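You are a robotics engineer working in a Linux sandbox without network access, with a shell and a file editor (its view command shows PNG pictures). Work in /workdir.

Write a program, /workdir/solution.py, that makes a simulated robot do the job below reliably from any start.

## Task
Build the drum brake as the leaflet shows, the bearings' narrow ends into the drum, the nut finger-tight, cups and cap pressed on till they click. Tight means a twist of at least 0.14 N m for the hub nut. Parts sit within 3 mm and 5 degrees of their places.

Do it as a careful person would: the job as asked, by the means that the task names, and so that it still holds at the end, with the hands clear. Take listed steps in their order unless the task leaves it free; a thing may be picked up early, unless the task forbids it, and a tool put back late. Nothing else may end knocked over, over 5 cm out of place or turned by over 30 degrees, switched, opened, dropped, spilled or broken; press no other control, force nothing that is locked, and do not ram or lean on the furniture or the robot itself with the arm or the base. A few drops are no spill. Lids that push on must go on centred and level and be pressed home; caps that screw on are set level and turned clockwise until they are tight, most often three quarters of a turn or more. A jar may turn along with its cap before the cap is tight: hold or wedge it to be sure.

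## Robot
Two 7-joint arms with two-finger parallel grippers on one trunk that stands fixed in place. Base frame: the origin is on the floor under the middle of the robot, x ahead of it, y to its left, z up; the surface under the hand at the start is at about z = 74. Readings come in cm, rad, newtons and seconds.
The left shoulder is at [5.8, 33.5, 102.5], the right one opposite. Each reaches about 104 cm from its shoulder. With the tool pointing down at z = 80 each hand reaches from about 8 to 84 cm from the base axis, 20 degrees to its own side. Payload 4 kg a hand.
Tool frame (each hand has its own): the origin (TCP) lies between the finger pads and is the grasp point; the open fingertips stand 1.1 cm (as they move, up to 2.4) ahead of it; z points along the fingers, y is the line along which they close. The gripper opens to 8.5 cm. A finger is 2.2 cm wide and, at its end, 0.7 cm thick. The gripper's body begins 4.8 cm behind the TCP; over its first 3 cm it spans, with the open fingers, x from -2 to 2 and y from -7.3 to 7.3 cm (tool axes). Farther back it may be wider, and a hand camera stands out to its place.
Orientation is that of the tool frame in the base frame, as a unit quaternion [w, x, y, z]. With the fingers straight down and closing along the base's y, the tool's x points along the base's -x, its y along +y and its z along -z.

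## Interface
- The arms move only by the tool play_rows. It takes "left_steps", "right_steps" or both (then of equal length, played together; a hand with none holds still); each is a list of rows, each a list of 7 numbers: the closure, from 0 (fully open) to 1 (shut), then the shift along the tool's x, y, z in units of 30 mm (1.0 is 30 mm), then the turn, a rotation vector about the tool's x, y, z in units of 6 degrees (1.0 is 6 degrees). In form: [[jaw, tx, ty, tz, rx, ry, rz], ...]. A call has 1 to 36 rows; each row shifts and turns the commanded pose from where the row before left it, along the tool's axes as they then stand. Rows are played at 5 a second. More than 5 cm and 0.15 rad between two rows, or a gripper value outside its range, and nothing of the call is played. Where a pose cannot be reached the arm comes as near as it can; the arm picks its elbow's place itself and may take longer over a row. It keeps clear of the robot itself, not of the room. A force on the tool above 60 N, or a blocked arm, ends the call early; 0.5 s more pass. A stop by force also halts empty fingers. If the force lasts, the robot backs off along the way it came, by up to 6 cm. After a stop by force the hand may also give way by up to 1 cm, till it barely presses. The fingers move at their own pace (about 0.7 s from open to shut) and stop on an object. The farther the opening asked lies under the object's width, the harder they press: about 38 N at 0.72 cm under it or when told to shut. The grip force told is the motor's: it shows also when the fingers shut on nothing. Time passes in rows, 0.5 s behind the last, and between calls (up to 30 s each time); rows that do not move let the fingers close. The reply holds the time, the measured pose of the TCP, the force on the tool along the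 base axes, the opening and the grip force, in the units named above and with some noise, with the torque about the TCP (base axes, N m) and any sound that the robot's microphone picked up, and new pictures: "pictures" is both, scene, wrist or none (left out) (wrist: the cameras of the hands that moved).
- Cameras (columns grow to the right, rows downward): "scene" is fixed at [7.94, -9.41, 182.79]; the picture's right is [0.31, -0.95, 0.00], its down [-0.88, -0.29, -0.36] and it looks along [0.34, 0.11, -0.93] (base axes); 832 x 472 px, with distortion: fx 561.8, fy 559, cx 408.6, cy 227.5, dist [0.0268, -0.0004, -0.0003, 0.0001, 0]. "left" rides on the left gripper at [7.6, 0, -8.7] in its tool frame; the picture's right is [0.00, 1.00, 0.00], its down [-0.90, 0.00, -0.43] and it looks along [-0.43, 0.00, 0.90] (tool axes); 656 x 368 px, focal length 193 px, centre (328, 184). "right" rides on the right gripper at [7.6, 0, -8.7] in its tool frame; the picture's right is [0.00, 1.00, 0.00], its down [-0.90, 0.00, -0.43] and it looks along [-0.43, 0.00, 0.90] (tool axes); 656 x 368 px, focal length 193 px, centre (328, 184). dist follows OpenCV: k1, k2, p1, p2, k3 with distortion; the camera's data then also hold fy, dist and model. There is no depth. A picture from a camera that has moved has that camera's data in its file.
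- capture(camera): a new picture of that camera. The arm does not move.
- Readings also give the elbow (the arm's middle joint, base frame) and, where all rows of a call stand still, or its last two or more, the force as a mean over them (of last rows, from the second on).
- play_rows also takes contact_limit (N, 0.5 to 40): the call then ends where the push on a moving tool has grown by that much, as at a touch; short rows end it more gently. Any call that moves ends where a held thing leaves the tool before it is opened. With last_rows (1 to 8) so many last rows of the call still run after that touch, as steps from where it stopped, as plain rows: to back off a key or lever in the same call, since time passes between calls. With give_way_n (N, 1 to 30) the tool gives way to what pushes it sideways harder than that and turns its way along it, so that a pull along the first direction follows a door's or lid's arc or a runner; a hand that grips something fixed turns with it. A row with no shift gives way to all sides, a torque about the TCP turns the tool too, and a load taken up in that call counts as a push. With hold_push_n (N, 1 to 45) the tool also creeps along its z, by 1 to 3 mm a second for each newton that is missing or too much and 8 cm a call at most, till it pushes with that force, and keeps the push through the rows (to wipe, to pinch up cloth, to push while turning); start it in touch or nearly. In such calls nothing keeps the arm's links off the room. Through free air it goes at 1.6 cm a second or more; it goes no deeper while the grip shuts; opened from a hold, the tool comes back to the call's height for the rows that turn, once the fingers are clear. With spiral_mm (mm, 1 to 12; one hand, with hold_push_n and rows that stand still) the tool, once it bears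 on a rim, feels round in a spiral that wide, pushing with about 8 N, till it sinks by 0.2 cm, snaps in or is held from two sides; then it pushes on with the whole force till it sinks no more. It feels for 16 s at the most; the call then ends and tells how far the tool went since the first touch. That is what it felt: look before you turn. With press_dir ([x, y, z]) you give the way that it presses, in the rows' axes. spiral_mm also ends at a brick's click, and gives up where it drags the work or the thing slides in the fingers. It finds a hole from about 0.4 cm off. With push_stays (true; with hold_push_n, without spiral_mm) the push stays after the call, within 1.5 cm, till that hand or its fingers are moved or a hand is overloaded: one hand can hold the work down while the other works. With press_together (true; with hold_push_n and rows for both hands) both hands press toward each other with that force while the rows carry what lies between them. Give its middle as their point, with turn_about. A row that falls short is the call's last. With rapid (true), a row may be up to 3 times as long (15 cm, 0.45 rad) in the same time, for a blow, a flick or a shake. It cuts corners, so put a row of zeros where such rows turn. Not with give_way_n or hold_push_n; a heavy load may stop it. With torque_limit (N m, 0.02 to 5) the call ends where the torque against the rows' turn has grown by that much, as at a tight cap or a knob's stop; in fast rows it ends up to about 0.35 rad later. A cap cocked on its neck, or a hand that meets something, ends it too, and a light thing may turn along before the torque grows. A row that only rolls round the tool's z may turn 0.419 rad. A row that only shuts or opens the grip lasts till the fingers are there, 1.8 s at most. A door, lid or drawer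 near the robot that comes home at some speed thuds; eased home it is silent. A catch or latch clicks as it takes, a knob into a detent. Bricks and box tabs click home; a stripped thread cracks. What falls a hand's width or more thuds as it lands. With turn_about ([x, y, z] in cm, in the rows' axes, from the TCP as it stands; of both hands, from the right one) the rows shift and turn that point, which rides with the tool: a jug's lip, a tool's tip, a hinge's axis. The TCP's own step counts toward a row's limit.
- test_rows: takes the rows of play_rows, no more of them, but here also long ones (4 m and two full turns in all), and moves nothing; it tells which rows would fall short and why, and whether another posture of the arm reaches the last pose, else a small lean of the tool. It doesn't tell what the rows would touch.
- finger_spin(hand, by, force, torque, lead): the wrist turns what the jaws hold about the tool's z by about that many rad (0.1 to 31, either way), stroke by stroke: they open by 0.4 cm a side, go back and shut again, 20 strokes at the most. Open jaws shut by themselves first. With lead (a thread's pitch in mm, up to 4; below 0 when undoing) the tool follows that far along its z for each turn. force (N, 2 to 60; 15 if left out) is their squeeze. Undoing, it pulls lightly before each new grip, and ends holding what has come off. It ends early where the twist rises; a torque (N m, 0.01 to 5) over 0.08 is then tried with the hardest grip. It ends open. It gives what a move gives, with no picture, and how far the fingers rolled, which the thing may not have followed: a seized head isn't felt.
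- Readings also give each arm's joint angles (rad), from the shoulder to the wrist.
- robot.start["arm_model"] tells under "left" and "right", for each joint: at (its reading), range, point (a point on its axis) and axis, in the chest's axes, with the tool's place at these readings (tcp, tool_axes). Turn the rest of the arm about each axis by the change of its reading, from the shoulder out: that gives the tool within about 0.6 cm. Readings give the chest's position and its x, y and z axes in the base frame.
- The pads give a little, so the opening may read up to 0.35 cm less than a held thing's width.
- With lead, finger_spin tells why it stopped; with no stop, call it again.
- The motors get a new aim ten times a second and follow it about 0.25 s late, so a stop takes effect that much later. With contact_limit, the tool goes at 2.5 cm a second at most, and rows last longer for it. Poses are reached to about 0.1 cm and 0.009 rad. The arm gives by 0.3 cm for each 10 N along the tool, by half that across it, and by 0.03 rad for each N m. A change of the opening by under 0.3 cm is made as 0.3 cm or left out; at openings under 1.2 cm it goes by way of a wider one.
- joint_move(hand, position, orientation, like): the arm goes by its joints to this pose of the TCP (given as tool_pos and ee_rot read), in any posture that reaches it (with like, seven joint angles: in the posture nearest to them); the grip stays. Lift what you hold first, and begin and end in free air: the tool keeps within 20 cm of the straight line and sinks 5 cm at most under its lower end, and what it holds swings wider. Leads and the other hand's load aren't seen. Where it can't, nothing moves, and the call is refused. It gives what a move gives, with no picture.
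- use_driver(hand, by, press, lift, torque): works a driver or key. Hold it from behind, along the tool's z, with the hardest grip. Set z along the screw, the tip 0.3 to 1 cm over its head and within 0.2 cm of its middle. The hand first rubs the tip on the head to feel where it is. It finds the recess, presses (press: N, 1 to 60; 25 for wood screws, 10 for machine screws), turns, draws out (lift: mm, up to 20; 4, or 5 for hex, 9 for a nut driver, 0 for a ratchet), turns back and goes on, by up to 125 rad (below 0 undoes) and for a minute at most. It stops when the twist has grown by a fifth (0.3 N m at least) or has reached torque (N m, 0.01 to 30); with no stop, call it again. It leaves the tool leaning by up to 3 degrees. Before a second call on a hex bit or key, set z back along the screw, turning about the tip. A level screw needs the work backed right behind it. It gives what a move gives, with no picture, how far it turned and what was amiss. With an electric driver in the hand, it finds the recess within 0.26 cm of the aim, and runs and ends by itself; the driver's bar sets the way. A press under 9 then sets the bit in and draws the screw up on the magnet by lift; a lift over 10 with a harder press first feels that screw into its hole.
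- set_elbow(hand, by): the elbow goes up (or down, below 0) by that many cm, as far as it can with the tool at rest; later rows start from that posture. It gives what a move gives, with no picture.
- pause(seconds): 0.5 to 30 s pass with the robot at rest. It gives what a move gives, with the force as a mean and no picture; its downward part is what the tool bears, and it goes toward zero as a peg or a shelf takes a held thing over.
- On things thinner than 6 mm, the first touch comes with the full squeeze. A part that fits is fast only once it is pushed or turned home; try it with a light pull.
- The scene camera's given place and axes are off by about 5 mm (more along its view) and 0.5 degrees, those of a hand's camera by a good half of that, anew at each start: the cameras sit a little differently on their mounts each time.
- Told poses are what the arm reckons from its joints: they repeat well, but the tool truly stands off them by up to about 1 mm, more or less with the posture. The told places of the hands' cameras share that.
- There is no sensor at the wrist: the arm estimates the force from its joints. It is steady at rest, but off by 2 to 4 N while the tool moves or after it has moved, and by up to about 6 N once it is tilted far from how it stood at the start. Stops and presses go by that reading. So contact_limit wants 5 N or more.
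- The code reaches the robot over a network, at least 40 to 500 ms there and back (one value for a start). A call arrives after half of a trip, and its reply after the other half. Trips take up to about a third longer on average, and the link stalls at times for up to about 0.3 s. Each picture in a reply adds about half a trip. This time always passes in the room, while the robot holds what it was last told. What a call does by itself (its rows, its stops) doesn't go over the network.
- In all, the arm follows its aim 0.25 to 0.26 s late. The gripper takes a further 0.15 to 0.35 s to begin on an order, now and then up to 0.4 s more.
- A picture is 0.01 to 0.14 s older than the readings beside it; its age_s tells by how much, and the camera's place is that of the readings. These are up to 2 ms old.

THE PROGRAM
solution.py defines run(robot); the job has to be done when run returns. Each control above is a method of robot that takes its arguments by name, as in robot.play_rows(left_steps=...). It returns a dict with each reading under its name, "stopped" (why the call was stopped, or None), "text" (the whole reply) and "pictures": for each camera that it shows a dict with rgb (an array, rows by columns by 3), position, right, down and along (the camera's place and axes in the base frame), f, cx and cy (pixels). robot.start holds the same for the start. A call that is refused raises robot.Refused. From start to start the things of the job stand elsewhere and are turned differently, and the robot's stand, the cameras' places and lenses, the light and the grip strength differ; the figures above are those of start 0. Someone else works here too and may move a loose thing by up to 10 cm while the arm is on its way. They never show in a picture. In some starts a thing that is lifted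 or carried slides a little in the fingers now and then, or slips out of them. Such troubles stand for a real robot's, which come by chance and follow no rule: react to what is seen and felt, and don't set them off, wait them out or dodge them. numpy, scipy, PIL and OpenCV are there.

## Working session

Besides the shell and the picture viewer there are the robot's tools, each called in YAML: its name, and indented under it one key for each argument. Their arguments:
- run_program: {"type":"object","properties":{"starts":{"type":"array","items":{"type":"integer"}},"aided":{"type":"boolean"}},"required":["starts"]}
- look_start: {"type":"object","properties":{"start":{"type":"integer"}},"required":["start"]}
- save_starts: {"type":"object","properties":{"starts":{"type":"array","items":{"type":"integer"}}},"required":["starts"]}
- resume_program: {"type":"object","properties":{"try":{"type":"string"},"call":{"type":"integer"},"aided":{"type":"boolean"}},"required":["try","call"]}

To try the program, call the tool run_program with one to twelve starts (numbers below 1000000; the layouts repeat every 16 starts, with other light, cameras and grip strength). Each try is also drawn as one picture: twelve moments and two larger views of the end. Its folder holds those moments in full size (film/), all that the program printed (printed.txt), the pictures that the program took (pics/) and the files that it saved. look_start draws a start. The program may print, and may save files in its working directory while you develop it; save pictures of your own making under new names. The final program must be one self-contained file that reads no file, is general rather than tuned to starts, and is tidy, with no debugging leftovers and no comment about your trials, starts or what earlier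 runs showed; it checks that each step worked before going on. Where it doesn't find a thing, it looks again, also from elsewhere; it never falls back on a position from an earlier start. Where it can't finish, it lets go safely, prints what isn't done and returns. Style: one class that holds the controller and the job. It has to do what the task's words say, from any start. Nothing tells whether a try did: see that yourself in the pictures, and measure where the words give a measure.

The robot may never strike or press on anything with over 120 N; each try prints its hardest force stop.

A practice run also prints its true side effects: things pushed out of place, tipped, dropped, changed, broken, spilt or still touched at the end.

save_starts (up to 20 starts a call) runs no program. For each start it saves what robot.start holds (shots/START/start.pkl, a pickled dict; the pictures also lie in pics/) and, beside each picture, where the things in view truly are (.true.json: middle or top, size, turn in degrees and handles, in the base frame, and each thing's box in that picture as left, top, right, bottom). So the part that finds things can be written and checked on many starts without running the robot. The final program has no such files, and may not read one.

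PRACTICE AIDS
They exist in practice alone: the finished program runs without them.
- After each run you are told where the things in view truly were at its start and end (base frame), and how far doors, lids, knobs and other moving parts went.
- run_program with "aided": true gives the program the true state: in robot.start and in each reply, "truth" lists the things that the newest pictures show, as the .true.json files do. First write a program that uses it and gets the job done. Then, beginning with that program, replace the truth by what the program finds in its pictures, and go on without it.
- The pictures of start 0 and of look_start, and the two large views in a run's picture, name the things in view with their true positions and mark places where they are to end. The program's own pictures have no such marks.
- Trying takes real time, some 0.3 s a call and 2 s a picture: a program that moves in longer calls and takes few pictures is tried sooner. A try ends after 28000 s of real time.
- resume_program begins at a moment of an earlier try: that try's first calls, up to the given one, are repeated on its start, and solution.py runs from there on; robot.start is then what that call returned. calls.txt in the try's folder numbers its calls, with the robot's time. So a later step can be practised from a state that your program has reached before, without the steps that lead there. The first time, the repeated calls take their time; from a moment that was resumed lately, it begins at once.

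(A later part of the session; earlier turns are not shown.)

View /workdir/v/a.png

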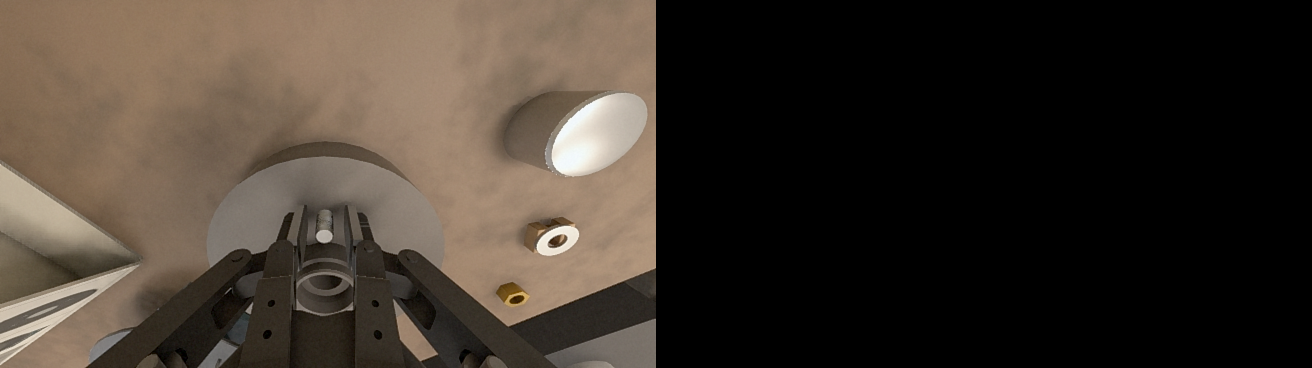

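```bash
cd /workdir && ls && cat src/a_core.py
```

```text
arm.py
dims.py
dimsX.pkl
dimsX2.pkl
dimsX_cam.pkl
dimsX_tool.pkl
ex1.py
ex2.py
ex3.py
ex3b.py
ex4.py
ex5.py
ex5_twohand.py
geo.py
lib.py
pics
runs
shots
show.sh
solution.py
src
start0
t1.py
v
xlib.py
"""Builds the drum brake of the leaflet with two arms.

Lengths are in cm, forces in N and angles in degrees. A pose is a 4 x 4 matrix.
Parts are found by fitting the edges of simple solid models to the hand cameras' pictures.
"""
from collections import namedtuple

import cv2
import numpy as np
from scipy import ndimage
from scipy.spatial import cKDTree
from scipy.spatial.transform import Rotation


# ---------------------------------------------------------------- poses

def shift(x=0.0, y=0.0, z=0.0):
    pose = np.eye(4)
    pose[:3, 3] = x, y, z
    return pose


def turn(axis, degrees):
    pose = np.eye(4)
    pose[:3, :3] = Rotation.from_euler(axis, degrees, degrees=True).as_matrix()
    return pose


def nudge(vector):
    """The pose that shifts by vector[:3] and turns by the rotation vector vector[3:] (rad)."""
    pose = shift(*vector[:3])
    pose[:3, :3] = cv2.Rodrigues(np.array(vector[3:], float))[0]
    return pose


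def inverse(pose):
    result = np.eye(4)
    result[:3, :3] = pose[:3, :3].T
    result[:3, 3] = -pose[:3, 3] @ pose[:3, :3]
    return result


def apply(pose, points):
    return np.asarray(points, float) @ pose[:3, :3].T + pose[:3, 3]


def rotvec(pose):
    return Rotation.from_matrix(pose[:3, :3]).as_rotvec()


def yaw_of(pose):
    """The turn about the vertical, read from the y axis, so that it serves for tools and parts alike."""
    return np.degrees(np.arctan2(-pose[0, 1], pose[1, 1]))


def tilt_of(pose):
    return np.degrees(np.arccos(np.clip(pose[2, 2], -1, 1)))


def wrap(angle, period=360.0):
    return (angle + period / 2) % period - period / 2


def distance(first, second):
    return np.linalg.norm(first[:3, 3] - second[:3, 3])


def upright(x, y, z, yaw):
    """The pose of a tool that points down. At yaw 0 its camera is on the robot's side."""
    return shift(x, y, z) @ turn("z", yaw) @ turn("y", 180)


def route(start, *legs):
    """The poses, one for each row, along legs that are each a goal and the longest step toward it."""
    poses = []
    for goal, step in legs:
        way, spin = goal[:3, 3] - start[:3, 3], rotvec(inverse(start) @ goal)
        count = 1 + int(max(np.linalg.norm(way) / step, np.linalg.norm(spin) / min(0.14, 0.06 * step)))
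        poses += [shift(*way * share) @ start @ nudge([0, 0, 0, *spin * share])
                  for share in np.arange(1, count + 1) / count]
        start = goal
    return poses


# ---------------------------------------------------------------- solid models

# An outline that is turned about z by +-span degrees (round) or drawn along z over span (not round).
Solid = namedtuple("Solid", "round outline span pose")
# A picture with its edge directions (grain), the camera's pose and the solids that stand in its sight.
View = namedtuple("View", "image grain tool camera focal centre screens")


def lathe(outline, pose=np.eye(4), arc=180.0):
    return Solid(True, np.array(outline, float), arc, pose)


def tube(radius, low, high, bore=0.0, pose=np.eye(4), arc=180.0):
    return lathe([(bore, low), (radius, low), (radius, high), (bore, high)], pose, arc)


def prism(outline, low, high, pose=np.eye(4)):
    return Solid(False, np.array(outline, float), (low, high), pose)


def block(half_x, half_y, low, high, pose=np.eye(4)):
    return prism([(-half_x, -half_y), (half_x, -half_y), (half_x, half_y), (-half_x, half_y)], low, high, pose)


def arc_points(radius, first, last, count):
    angles = np.radians(np.linspace(first, last, count))
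    return radius * np.column_stack([np.cos(angles), np.sin(angles)])


def placed(pose, solids):
    return [solid._replace(pose=pose @ solid.pose) for solid in solids]


def bounds(solid):
    low, high = solid.outline.min(0), solid.outline.max(0)
    if not solid.round:
        return np.array([*low, solid.span[0]]), np.array([*high, solid.span[1]])
    back = min(low[0] * np.cos(np.radians(solid.span)), high[0] * np.cos(np.radians(solid.span)))
    return np.array([back, -high[0], low[1]]), np.array([high[0], high[0], high[1]])


def inside(solid, points):
    """Which of the points, given in the solid's own frame, lie in it."""
    x, y, z = np.moveaxis(points, -1, 0)
    if solid.round:
        a, b = np.hypot(x, y), z
        within = x >= a * np.cos(np.radians(solid.span)) - 1e-9
    else:
        a, b = x, y
        within = (z > solid.span[0]) & (z < solid.span[1])
    odd = np.zeros(a.shape, bool)
    for (a0, b0), (a1, b1) in zip(solid.outline, np.roll(solid.outline, 1, 0)):
        if b0 != b1:
            odd ^= ((b0 > b) != (b1 > b)) & (a < a0 + (b - b0) * (a1 - a0) / (b1 - b0))
    return odd & within


def hidden(points, eye, solids):
    """Which of the points have one of the solids between them and the eye."""
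    result = np.zeros(len(points), bool)
    for solid in solids:
        back = inverse(solid.pose)
        start = apply(back, points)
        way = apply(back, eye) - start
        length = np.linalg.norm(way, axis=1)
        way = way / length[:, None] + 1e-12
        ends = (np.array(bounds(solid))[:, None] - start) / way
        near, far = np.maximum(ends.min(0).max(1), 0.03), np.minimum(ends.max(0).min(1), length)
        rays = np.flatnonzero((far > near) & ~result)
        if len(rays):
            steps = int(np.clip((far - near)[rays].max() / 0.15, 6, 40))
            depth = near[rays, None] + (far - near)[rays, None] * np.linspace(0.002, 0.998, steps)
            result[rays] = inside(solid, start[rays, None] + depth[..., None] * way[rays, None]).any(1)
    return result


def solid_edges(solid, eye, spacing):
    """Points and tangents along a solid's sharp edges and along its outline as seen from the eye."""
    pieces = []

    def line(start, end):
        start, end = np.array(start), np.array(end)
        length = np.linalg.norm(end - start)
        count = max(1, int(length / spacing + 0.37))
        share = (np.arange(count)[:, None] + 0.5) / count
        pieces.append(np.hstack([start + share * (end - start), np.tile((end - start) / length, (count, 1))]))

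    corners, following = solid.outline, np.roll(solid.outline, -1, 0)
    heading = np.degrees(np.arctan2(*(following - corners).T))
    sharp = np.abs(wrap(heading - np.roll(heading, 1))) > 20
    if solid.round:
        eye = apply(inverse(solid.pose), eye)
        arc = np.radians(solid.span)
        for (r, z), (r1, z1), is_sharp in zip(corners, following, sharp):
            if r > 0 and is_sharp:
                count = max(12, int(2 * arc * r / spacing))
                angles = arc * (2 * (np.arange(count) + 0.5) / count - 1)
                c, s = np.cos(angles), np.sin(angles)
                pieces.append(np.column_stack([r * c, r * s, z + 0 * c, -s, c, 0 * c]))
            sides = [-arc, arc] if solid.span < 180 else []
            if z1 > z and r + r1 > 0:
                graze = (r + (r1 - r) * (eye[2] - z) / (z1 - z)) / (np.hypot(eye[0], eye[1]) + 1e-9)
                if abs(graze) < 1:
                    sides += [wrap(np.arctan2(eye[1], eye[0]) + k * np.arccos(graze), 2 * np.pi) for k in (-1, 1)]
            for angle in sides:
                if abs(angle) <= arc:
                    c, s = 1.001 * np.cos(angle), 1.001 * np.sin(angle)
                    line((r * c, r * s, z), (r1 * c, r1 * s, z1))
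    else:
        for corner, after, is_sharp in zip(corners, following, sharp):
            for z in solid.span:
                line((*corner, z), (*after, z))
            if is_sharp:
                line((*corner, solid.span[0]), (*corner, solid.span[1]))
    both = np.vstack(pieces)
    return np.hstack([apply(solid.pose, both[:, :3]), both[:, 3:] @ solid.pose[:3, :3].T])


def model_edges(solids, eye, spacing):
    return np.vstack([solid_edges(solid, eye, spacing) for solid in solids])


def tip_reach(gap):
    """How far the fingertips stand ahead of the TCP at this opening."""
    return np.sqrt(5.75 ** 2 - (gap / 2 - 0.57) ** 2) - 3.3


def gripper_solids(gap, margin):
    """The fingers, their links and the palm in the tool's frame, grown by the margin."""
    y, z, m = gap / 2, tip_reach(gap), margin
    side_on = np.array([[0, 0, 1, 0], [1, 0, 0, 0], [0, 1, 0, 0], [0, 0, 0, 1.0]])
    shapes = [
        (1.1, [(y - m, z + m), (y + 0.75 + m, z + m), (y + 1.3 + m, z - 3.8), (y - m, z - 3.8)]),
        (1.4, [(y - m, z - 3.4 + m), (y + 1.3 + m, z - 3.4 + m), (y + 3.2 + m, z - 4.6),
               (6.8 + m, -7.3), (6.8, -9.0), (y - m, z - 5.7)]),
        (1.95, [(y + 0.1 - m, z - 3.8 + m), (y + 1.4 + m, z - 3.8 + m), (y + 1.4 + m, z - 5.0),
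                (2.0 + m, -8.2), (0.7 - m, -7.4)])]
    solids = [prism(outline, -half - m, half + m, turn("z", angle) @ side_on)
              for half, outline in shapes for angle in (0, 180)]
    return solids + [block(3.0, 1.5, -9.0, -6.3 + m), tube(3.8, -12.0, -7.0 + m)]


# ---------------------------------------------------------------- fitting models to pictures

def project(view, points):
    """The pixels of points that are given in the camera's frame."""
    return view.centre + view.focal * points[..., :2] / np.maximum(points[..., 2:], 0.5)


def sample(image, pixels):
    """The image's values at an array (rows, columns, 2) of pixel places."""
    return cv2.remap(image, pixels.astype(np.float32), None, cv2.INTER_CUBIC, borderMode=cv2.BORDER_REPLICATE)


def edge_pixels(view, pose, edges):
    """Where the edge points lie in the picture, and their unit normals there."""
    seen = inverse(view.camera) @ pose
    pixels = project(view, apply(seen, edges[:, :3]))
    along = project(view, apply(seen, edges[:, :3] + 0.01 * edges[:, 3:])) - pixels
    return pixels, along[:, ::-1] * (1, -1) / (np.linalg.norm(along, axis=1, keepdims=True) + 1e-9)


def in_sight(view, solids, pose, points):
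    seen = apply(inverse(view.camera) @ pose, points)
    pixels = project(view, seen)
    ok = (seen[:, 2] > 2) & np.all((pixels > 4) & (pixels < np.array(view.image.shape[1::-1]) - 5), 1)
    ok[ok] = ~hidden(apply(pose, points[ok]), view.camera[:3, 3], placed(pose, solids) + view.screens)
    return ok


def find_edges(view, pixels, normals, reach):
    """The offset along each normal of the nearest clear edge within reach, and that edge's strength."""
    offsets = np.arange(-reach - 1.0, reach + 1.01, 0.5)
    places = pixels[:, None] + offsets[None, :, None] * normals[:, None]
    along = (normals[:, ::-1] * (1, -1))[:, None]
    profile = sum(sample(view.image, places + k * along) for k in (-0.8, 0, 0.8)) / 3
    slope = np.linalg.norm(profile[:, 2:] - profile[:, :-2], axis=2)
    before, here, after = slope[:, :-2], slope[:, 1:-1], slope[:, 2:]
    offsets = offsets[2:-2]
    merit = ((here >= before) & (here > after)) * here / (here + 20) * np.exp(-0.7 * (offsets / reach) ** 2)
    pick = np.arange(len(pixels)), merit.argmax(1)
    bend = np.minimum(before[pick] - 2 * here[pick] + after[pick], -1e-6)
    fine = np.clip(0.25 * (before[pick] - after[pick]) / bend, -0.25, 0.25)
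    return offsets[pick[1]] + fine, here[pick] * (merit[pick] > 0)


def crowded(pixels, normals):
    """Which edge points have another edge running so close beside them that the two blur into one."""
    first, second = cKDTree(pixels).query_pairs(2.2, output_type="ndarray").T
    apart = pixels[second] - pixels[first]
    beside = np.minimum(*(np.abs((apart * normals[k]).sum(1)) for k in (first, second))) > 0.45
    beside &= np.abs((normals[first] * normals[second]).sum(1)) > 0.93
    result = np.zeros(len(pixels), bool)
    result[first[beside]] = result[second[beside]] = True
    return result


def grain_of(image):
    """For each pixel, the direction of its edge as a doubled angle, with a length from 0 (flat) to 1."""
    gx, gy = (cv2.Scharr(image, cv2.CV_32F, k, 1 - k) / 32 for k in (1, 0))
    xx, yy, xy = (gx * gx).sum(2), (gy * gy).sum(2), (gx * gy).sum(2)
    return np.dstack([xx - yy, 2 * xy]) / (xx + yy + 30)[..., None]


def visible_edges(view, solids, pose, pixels_apart=2.0):
    eye = apply(inverse(pose), view.camera[:3, 3])
    edges = model_edges(solids, eye, pixels_apart * np.linalg.norm(eye) / view.focal)
    return edges[in_sight(view, solids, pose, edges[:, :3])]


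def agreement(view, pixels, normals):
    """How many of the model's edge points have an edge of the picture along them, for each row of pixel places."""
    doubled = np.column_stack([normals[:, 0] ** 2 - normals[:, 1] ** 2, 2 * normals[:, 0] * normals[:, 1]])
    return (sample(view.grain, pixels) * doubled).sum(2).sum(1)


def support(views, solids, pose):
    """How well the pictures bear out the model at this pose: about 0 by chance, 1 at best."""
    total, count = 0.0, 10
    for view in views:
        edges = visible_edges(view, solids, pose)
        if len(edges):
            pixels, normals = edge_pixels(view, pose, edges)
            total += float(agreement(view, pixels[None], normals)[0])
            count += len(edges)
    return total / count


def sweep(view, solids, poses, radius, step):
    """Tries the poses at level shifts up to the radius; gives the best support and its pose."""
    line = step * np.arange(-int(radius / step), int(radius / step) + 1)
    x, y = np.meshgrid(line, line)
    shifts = np.dstack([x, y, 0 * x])[np.hypot(x, y) <= radius]
    best = 0.0, poses[0]
    for pose in poses:
        edges = visible_edges(view, solids, pose)
        edges = edges[::1 + len(edges) // 400]
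        if len(edges):
            seen = inverse(view.camera)
            points = apply(seen @ pose, edges[:, :3]) + (shifts @ seen[:3, :3].T)[:, None]
            scores = agreement(view, project(view, points), edge_pixels(view, pose, edges)[1]) / (len(edges) + 10)
            if scores.max() > best[0]:
                best = float(scores.max()), shift(*shifts[scores.argmax()]) @ pose
    return best


def fit(sights, spread, reaches=(3.0, 2.0, 1.5, 1.5)):
    """Finds the parameters, expected within their spread of zero, that lay the models' edges on the pictures'.

    Each sight is a view, a model and a function that gives the model's pose from the parameters.
    """
    values = np.zeros(len(spread))
    prior = 1 / np.square(spread)
    for reach in reaches:
        slopes, offsets, weights = [], [], []
        for view, solids, pose_of in sights:
            pose = pose_of(values)
            edges = visible_edges(view, solids, pose)
            if len(edges) == 0:
                continue
            pixels, normals = edge_pixels(view, pose, edges)
            offset, strength = find_edges(view, pixels, normals, reach)
            moved = [project(view, apply(inverse(view.camera) @ pose_of(values + step), edges[:, :3]))
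                     for step in 1e-5 * np.eye(len(values))]
            slopes.append(((moved - pixels) * normals).sum(2).T / 1e-5)
            offsets.append(offset)
            weights.append(strength ** 2 / (strength ** 2 + 64) * np.where(crowded(pixels, normals), 0.1, 1))
        if not slopes:
            break
        slopes, offsets, weights = np.vstack(slopes), np.concatenate(offsets), np.concatenate(weights)
        change = np.zeros(len(values))
        for scale in np.geomspace(1.5 * reach, 0.7, 6):
            trust = weights / (1 + ((offsets - slopes @ change) / scale) ** 2) ** 2
            change = np.linalg.solve(slopes.T @ (slopes * trust[:, None]) + np.diag(prior),
                                     slopes.T @ (trust * offsets) - prior * values)
        values = values + change
    return values


def refine(views, solids, pose, spread, reaches=(3.0, 2.0, 1.5, 1.5)):
    """The model's pose in the views; spread holds the expected shifts (cm) and turns (degrees) in its frame."""
    spread = np.maximum([*spread[:3], *np.radians(spread[3:])], 1e-5)
    return pose @ nudge(fit([(view, solids, lambda v: pose @ nudge(v)) for view in views], spread, reaches))


def settle(views, solids, period, pose, radius, swing):
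    """The support and the pose of a model that lies level within the radius and the swing of this pose."""
    views = sorted(views, key=lambda view: -len(visible_edges(view, solids, pose)))[:3]
    size = max(np.abs(apply(solid.pose, bounds(solid))[:, :2]).max() for solid in solids)
    pixel = distance(views[0].camera, pose) / views[0].focal
    step = np.degrees(1.5 * pixel / size)
    steps = int(min(swing, period / 2) / step + 0.5)
    poses = [pose @ turn("z", step * k) for k in range(-steps, steps + 1)]
    pose = sweep(views[0], solids, poses, radius, pixel)[1]
    pose = refine(views, solids, pose, (0.2, 0.2, 0.01, 0, 0, 2 if period else 0), (2.5, 1.5, 1.5))
    return support(views, solids, pose), pose


# ---------------------------------------------------------------- searching the table

CELL = 0.25
AREA = np.dstack(np.meshgrid(np.arange(20, 85, CELL), np.arange(-62, 62, CELL), indexing="ij"))


def top_view(view, image, height):
    """The image's values over the area at this height; not a number where it is out of the picture."""
    points = apply(inverse(view.camera), np.dstack([AREA, np.full(AREA.shape[:2], height)]))
    return cv2.remap(image, project(view, points).astype(np.float32), None, cv2.INTER_LINEAR,
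                     borderValue=(np.nan,) * 3)


def colour_masks(view, table):
    """For each colour, how surely each pixel shows it rather than the table top; not a number behind a screen."""
    red, green, blue = np.log(cv2.split(view.image + 8))
    tone = cv2.GaussianBlur(np.dstack([red - green, green - blue, (red + green + blue) / 3]), (0, 0), 0.7)
    for solid in view.screens:
        corners = apply(inverse(view.camera), solid_edges(solid, view.camera[:3, 3], 0.5)[:, :3])
        cv2.fillConvexPoly(tone, cv2.convexHull(project(view, corners).astype(np.int32)), (np.nan,) * 3)
    tones = top_view(view, tone, table)
    tone -= np.median(tones[tones[..., 0] >= np.nanmedian(tones[..., 0])], 0)
    red, green = np.clip(5 * tone[..., 0] - 1, 0, 1), np.clip(-5 * tone[..., 0] - 1.5, 0, 1)
    strange = np.clip(2 * np.linalg.norm(tone / np.float32([0.12, 0.2, 0.67]), axis=2) - 0.9, 0, 1)
    return {"red": red, "green": green, "metal": strange * (1 - red) * (1 - green)}


def relief(solids):
    """The model's height over each cell round its origin; 0 beside it."""
    corners = model_edges(solids, np.array([0, 0, 100.0]), 0.5)[:, :3]
    cells = int((np.hypot(corners[:, 0], corners[:, 1]).max() + 1.5) / CELL)
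    line = CELL * np.arange(-cells, cells + 1)
    points = np.stack(np.meshgrid(line, line, np.arange(0.1, corners[:, 2].max(), 0.2), indexing="ij"), -1)
    filled = np.any([inside(solid, apply(inverse(solid.pose), points)) for solid in solids], 0)
    return (filled * points[..., 2]).max(2)


def likely_places(views, masks, solids, period, table):
    """The few poses at which the model's outline best matches a patch of the masks, and how well (0 to 1)."""
    heights = relief(solids)
    body = heights > 0
    level = table + np.median(heights[body])
    cover = np.nan_to_num(np.fmin.reduce([top_view(view, mask, level) for view, mask in zip(views, masks)]))
    away = CELL * ndimage.distance_transform_edt(~ndimage.binary_fill_holes(body))
    ring = (away > 0.3) & (away < 1.1)
    template = (body / body.sum() - ring / ring.sum()).astype(np.float32)
    yaws = np.arange(0, max(period, 1), 5)
    matches = np.dstack([cv2.filter2D(cover, -1, ndimage.rotate(template, yaw, reshape=False, order=1))
                         for yaw in yaws])
    best = matches.max(2)
    peaks = np.argwhere((best == ndimage.maximum_filter(best, 13)) & (best > 0.25))
    peaks = sorted(map(tuple, peaks), key=lambda cell: -best[cell])[:6]
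    return [(best[cell], shift(*AREA[cell], table) @ turn("z", yaws[matches[cell].argmax()])) for cell in peaks]
```

```bash
cd /workdir && cat src/b_parts.py && cat lib.py geo.py
```

```text
# ---------------------------------------------------------------- the brake and its parts

ALONG_X = np.array([[0, 0, 1, 0], [1, 0, 0, 0], [0, 1, 0, 0], [0, 0, 0, 1.0]])
ALONG_Y = turn("x", 90)

# The plate's frame has its origin in the middle of its top face and x toward the cylinder's socket.
PLATE_HEIGHT = 5.0
SPINDLE_TOP = 9.2
PIN_Y, PIN_TOP = 7.0, 3.45
PEG_X, PEG_Y, PEG_TOP = 4.05, 5.67, 2.8
SOCKET_X = 6.41
WEB_TOP = 1.65
REST_HEIGHT = 1.2

PLATE = [
    tube(10.2, -0.3, 0),
    lathe([(0, 0), (1.79, 0), (1.79, 1.2), (1.24, 1.2), (1.24, 2.75), (0.845, 3.5), (0.845, 7.2), (0.795, 7.22),
           (0.795, 8.98), (0.62, SPINDLE_TOP), (0, SPINDLE_TOP)]),
    prism([(-2.66, 0), (2.66, 0), (2.66, 2.13), (2.27, 2.55), (-2.27, 2.55), (-2.66, 2.13)], -7.36, -5.34, ALONG_X),
    *(tube(0.15, 0, PIN_TOP, pose=shift(0, side * PIN_Y)) for side in (-1, 1)),
    *(block(0.155, 2.0, 0, 0.5, shift(SOCKET_X + side * 1.355)) for side in (-1, 1)),
    *(block(1.2, 0.155, 0, 0.5, shift(SOCKET_X, side * 1.855)) for side in (-1, 1))]

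STAND = [block(7.5, 7.5, -PLATE_HEIGHT, 1.2 - PLATE_HEIGHT)]

CYLINDER = [
    block(0.9, 1.5, 0, 0.6),
    lathe([(0, -2.66), (0.64, -2.66), (1.06, -2.16), (1.06, -1.77), (1.135, -1.77), (1.135, 1.77), (1.06, 1.77),
           (1.06, 2.16), (0.64, 2.66), (0, 2.66)], shift(z=1.71) @ ALONG_Y),
    tube(0.37, 2.6, 3.11),
    tube(0.17, 3.11, 3.55)]

SHOE = placed(shift(0, -PIN_Y) @ turn("z", 90), [
    tube(8.46, 0, 3.0, 8.2, arc=63.9),
    tube(8.85, 0.1, 2.9, 8.46, arc=56.0),
    prism(np.vstack([arc_points(8.2, -70.6, 70.6, 25), arc_points(5.58, 60.8, -60.8, 19)]), 1.35, WEB_TOP),
    tube(0.24, WEB_TOP - 0.02, WEB_TOP, pose=shift(PIN_Y)),
    *(tube(0.2, WEB_TOP, PEG_TOP, pose=shift(PEG_Y, side * PEG_X)) for side in (-1, 1))])

EYES = [solid for side in (-1, 1) for solid in (
    tube(0.685, 0.15, 0.53, 0.305, shift(0, side * PEG_Y)), block(0.27, 0.65, 0.15, 0.53, shift(0, side * 4.37)))]
STRUT = EYES + [block(0.39, 3.73, 0.1, 1.07), tube(0.72, -0.24, 0.24, pose=shift(z=0.81) @ ALONG_Y)]
RETURN_SPRING = EYES + [tube(0.56, -3.75, 3.75, pose=shift(z=0.6) @ ALONG_Y)]

DRUM = [
    lathe([(9.1, 0), (9.63, 0), (9.63, 4.29), (2.79, 4.29), (2.79, 5.84), (2.35, 5.84), (2.35, 6.67), (2.11, 6.67),
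           (2.05, 5.29), (1.5, 5.28), (1.32, 5.28), (1.32, 2.0)]),
    *(lathe([(0, 4.29), (0.57, 4.29), (0.57, 6.31), (0.51, 6.46), (0, 6.46)], turn("z", angle) @ shift(5.2))
      for angle in (45, 135, 225, 315))]

SPRING = [tube(0.63, 0, 1.02, 0.43)]
CUP = [tube(0.905, 0, 0.76, 0.21)]
LARGE_BEARING = [lathe([(1.284, 0), (2.2, 0), (1.89, 1.34), (1.284, 1.34)])]
SMALL_BEARING = [lathe([(0.876, 0), (1.52, 0), (1.89, 1.13), (0.876, 1.13)])]
WASHER = [tube(1.81, 0, 0.28, 0.856)]
WASHER_REST = [block(1.5, 1.6, -REST_HEIGHT, 0)]
NUT = [prism(arc_points(1.395, 0, 300, 6), 0, 1.29), tube(0.81, 1.27, 1.29)]
CAP = [lathe([(0, 0), (2.75, 0), (2.75, 3.39), (2.6, 3.645), (0, 3.8)])]

# period: the turn after which the part looks the same (0 if round). width: what the fingers span on it.
Kind = namedtuple("Kind", "solids period colour width")
KINDS = {
    "wheel cylinder": Kind(CYLINDER, 180, "metal", 5.3),
    "shoe": Kind(SHOE, 360, "metal", 0.75),
    "hold-down spring": Kind(SPRING, 0, "red", 1.35),
    "spring cup": Kind(CUP, 0, "metal", 1.75),
    "strut": Kind(STRUT, 180, "metal", 0.85),
    "return spring": Kind(RETURN_SPRING, 180, "green", 1.2),
    "large bearing": Kind(LARGE_BEARING, 0, "metal", 4.5),
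    "drum": Kind(DRUM, 90, "metal", 1.12),
    "small bearing": Kind(SMALL_BEARING, 0, "metal", 3.9),
    "washer": Kind(WASHER, 0, "metal", 3.5),
    "nut": Kind(NUT, 60, "metal", 2.4),
    "cap": Kind(CAP, 0, "metal", 5.45),
}

# A part that lies loose, with its pose in the base frame.
Part = namedtuple("Part", "name pose")

# seat: the part's place on the plate. entry: how far over its seat it first meets what guides it there.
# drop: how far over its seat it is let go. tips and yaw: where the left hand holds it, in the seat's frame;
# the right hand's hold is the mirror image.
Step = namedtuple("Step", "name seat entry drop tips yaw")
STEPS = [
    Step("wheel cylinder", shift(SOCKET_X), 0.5, 0, (0, 0, 0.9), 180),
    *(Step("shoe", turn("z", yaw) @ shift(0, PIN_Y), 2.1, 0, (0, 1.5, 1.85), 0) for yaw in (0, 180)),
    *(Step("hold-down spring", shift(0, side * PIN_Y, WEB_TOP), 1.8, 0.1, (0, -0.5 * side, 0.2), 90)
      for side in (1, -1)),
    *(Step("spring cup", shift(0, side * PIN_Y, 2.7), 0.75, 0.3, (0, 0, 0.12), 90) for side in (1, -1)),
    Step("strut", shift(PEG_X, 0, WEB_TOP - 0.1), 1.1, 0.1, (0, 3.3, 0.25), 90),
    Step("return spring", shift(-PEG_X, 0, WEB_TOP - 0.1), 1.1, 0.45, (0, 3.6, 0.25), 90),
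    Step("large bearing", shift(z=1.2), 8.0, 0, (0, 0, 0.08), 0),
    Step("drum", shift(z=0.3), 8.9, 0, None, None),
    Step("small bearing", shift(z=5.6), 3.6, 1.0, (0, 0, 0.5), 0),
    Step("washer", shift(z=6.9), 2.3, 0.4, (0, 0, -0.15), 0),
    Step("nut", shift(z=7.2), 2.0, 0.9, (0, 0, 0.3), 0),
    Step("cap", shift(z=6.15), 3.05, 0, (0, 0, 1.6), 90),
]

# The hands' holds on two opposite studs of the drum, which is too heavy for one. The left leans out of the way.
DRUM_GRASPS = {
    "right": turn("z", -45) @ upright(5.2, 0, 4.45, 180) @ shift(z=-tip_reach(1.12)),
    "left": turn("z", 135) @ upright(5.0, 0, 4.9, 0) @ turn("y", 25) @ shift(z=-tip_reach(1.12)),
}

# The parts that are pressed home from above: the opening of the fingers and the height of the part's top.
PRESSES = {"spring cup": (0.5, 0.8), "large bearing": (2.8, 1.45), "small bearing": (1.85, 1.25), "cap": (1.0, 3.8)}
CLICKING = ("spring cup", "cap")


def pad_solids(gap):
    """The two finger pads in the tool's frame."""
    tip = tip_reach(gap)
    outline = [(-1.1, tip - 3.75), (1.1, tip - 3.75), (1.1, tip - 0.2), (0.9, tip), (-0.9, tip), (-1.1, tip - 0.2)]
    return [prism(outline, gap / 2, gap / 2 + 0.72, turn("z", angle) @ ALONG_Y) for angle in (0, 180)]


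def crowding(tool, gap, points):
    """How near the points come to the gripper and its camera: 0 if they are well clear, over 100 if they touch."""
    points = apply(inverse(tool), points)
    points = points[np.linalg.norm(points, axis=1) < 16]
    cost = 0
    for margin, weight in ((0.9, 1), (0.5, 3), (0.25, 10), (0.05, 100)):
        solids = gripper_solids(gap, margin) + [block(3.5 + margin, 4.5 + margin, -13, -6.5 + margin, shift(6.5))]
        if not any(inside(solid, apply(inverse(solid.pose), points)).any() for solid in solids):
            break
        cost += weight
    return cost
import pickle,json,glob,time
from geo import grid,gam,Image
exec(open('src/a_core.py').read());exec(open('src/b_parts.py').read())
np.set_printoptions(precision=2,suppress=True,linewidth=170)
def six(T): return np.r_[T[:3,3],np.degrees(rotvec(T))]
def start_view(n,h):
    st=pickle.load(open(f'shots/{n}/start.pkl','rb'));c=st['pictures'][h]
    q=st[h+'_ee_rot'];T=shift(*st[h+'_tool_pos']);T[:3,:3]=Rotation.from_quat([*q[1:],q[0]]).as_matrix()
    C=shift(*c['position']);C[:3,:3]=Rotation.from_matrix(np.array([c['right'],c['down'],c['along']]).T).as_matrix()
    im=cv2.GaussianBlur(c['rgb'].astype(np.float32),(0,0),.5)
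    return View(im,grain_of(im),T,C,c['f'],np.array([c['cx']-.5,c['cy']-.5]),placed(T,gripper_solids(8.5,.3)))
TN={'wheel cylinder':'wheel cylinder','shoe':'lined shoe','hold-down spring':'hold-down spring','spring cup':'spring cup','strut':'adjuster strut','return spring':'return spring','large bearing':'large bearing','drum':'hub drum','small bearing':'small bearing','washer':'thrust washer','nut':'hub nut','cap':'grease cap'}
def tpose(t):
    sh=t['name']=='lined shoe'
    return shift(*t['centre'][:2],t['foot_top_z'][0])@turn('z',t['yaw']+(-90 if sh else 90))@shift(0,1.21*sh)
import numpy as np, cv2, pickle, json
from PIL import Image
def ray(c,uv):
    uv=np.atleast_2d(np.array(uv,float))
    if 'dist' in c:
        K=np.array([[c['f'],0,c['cx']],[0,c.get('fy',c['f']),c['cy']],[0,0,1]])
        n=cv2.undistortPoints(uv[:,None,:],K,np.array(c['dist'],float))[:,0]
    else: n=(uv-[c['cx'],c['cy']])/c['f']
    return n[:,:1]*np.array(c['right'])+n[:,1:]*np.array(c['down'])+np.array(c['along'])
def onz(c,uv,z):
    d=ray(c,uv);p=np.array(c['position']);return p+d*((z-p[2])/d[:,2:])
def tri(obs):
    A=np.zeros((3,3));b=np.zeros(3)
    for c,uv in obs:
        d=ray(c,uv)[0];d/=np.linalg.norm(d);M=np.eye(3)-np.outer(d,d);A+=M;b+=M@np.array(c['position'])
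    return np.linalg.solve(A,b)
def proj(c,P):
    P=np.array(P,float)-np.array(c['position'])
    z=P@np.array(c['along']);x=P@np.array(c['right'])/z;y=P@np.array(c['down'])/z
    if 'dist' in c:
        k1,k2,p1,p2,k3=c['dist'];r=x*x+y*y;s=1+k1*r+k2*r*r+k3*r**3
        x,y=x*s+2*p1*x*y+p2*(r+2*x*x),y*s+p1*(r+2*y*y)+2*p2*x*y
    return np.stack([c['cx']+c['f']*x,c['cy']+c.get('fy',c['f'])*y],-1)
np.set_printoptions(precision=3,suppress=True,linewidth=160)
def snap(run,name):
    import glob
    return pickle.load(open(glob.glob(f'runs/{run:03d}_*/snap_{name}.pkl')[0],'rb'))
def grid(ims,n,out='v/a.png',k=1):
    ims=[cv2.resize(np.ascontiguousarray(i),None,fx=k,fy=k,interpolation=cv2.INTER_CUBIC) for i in ims]
    while len(ims)%n: ims.append(ims[0]*0)
    Image.fromarray(np.vstack([np.hstack(ims[i:i+n]) for i in range(0,len(ims),n)])).save(out)
def gam(i,g=.7): return np.clip(255*(i/255.)**g,0,255).astype('uint8')
def crop(c,P,w,h=None):
    h=h or w;u,v=np.round(proj(c,P)).astype(int)
    return cv2.getRectSubPix(c['rgb'],(w,h),(u-.5,v-.5))
```

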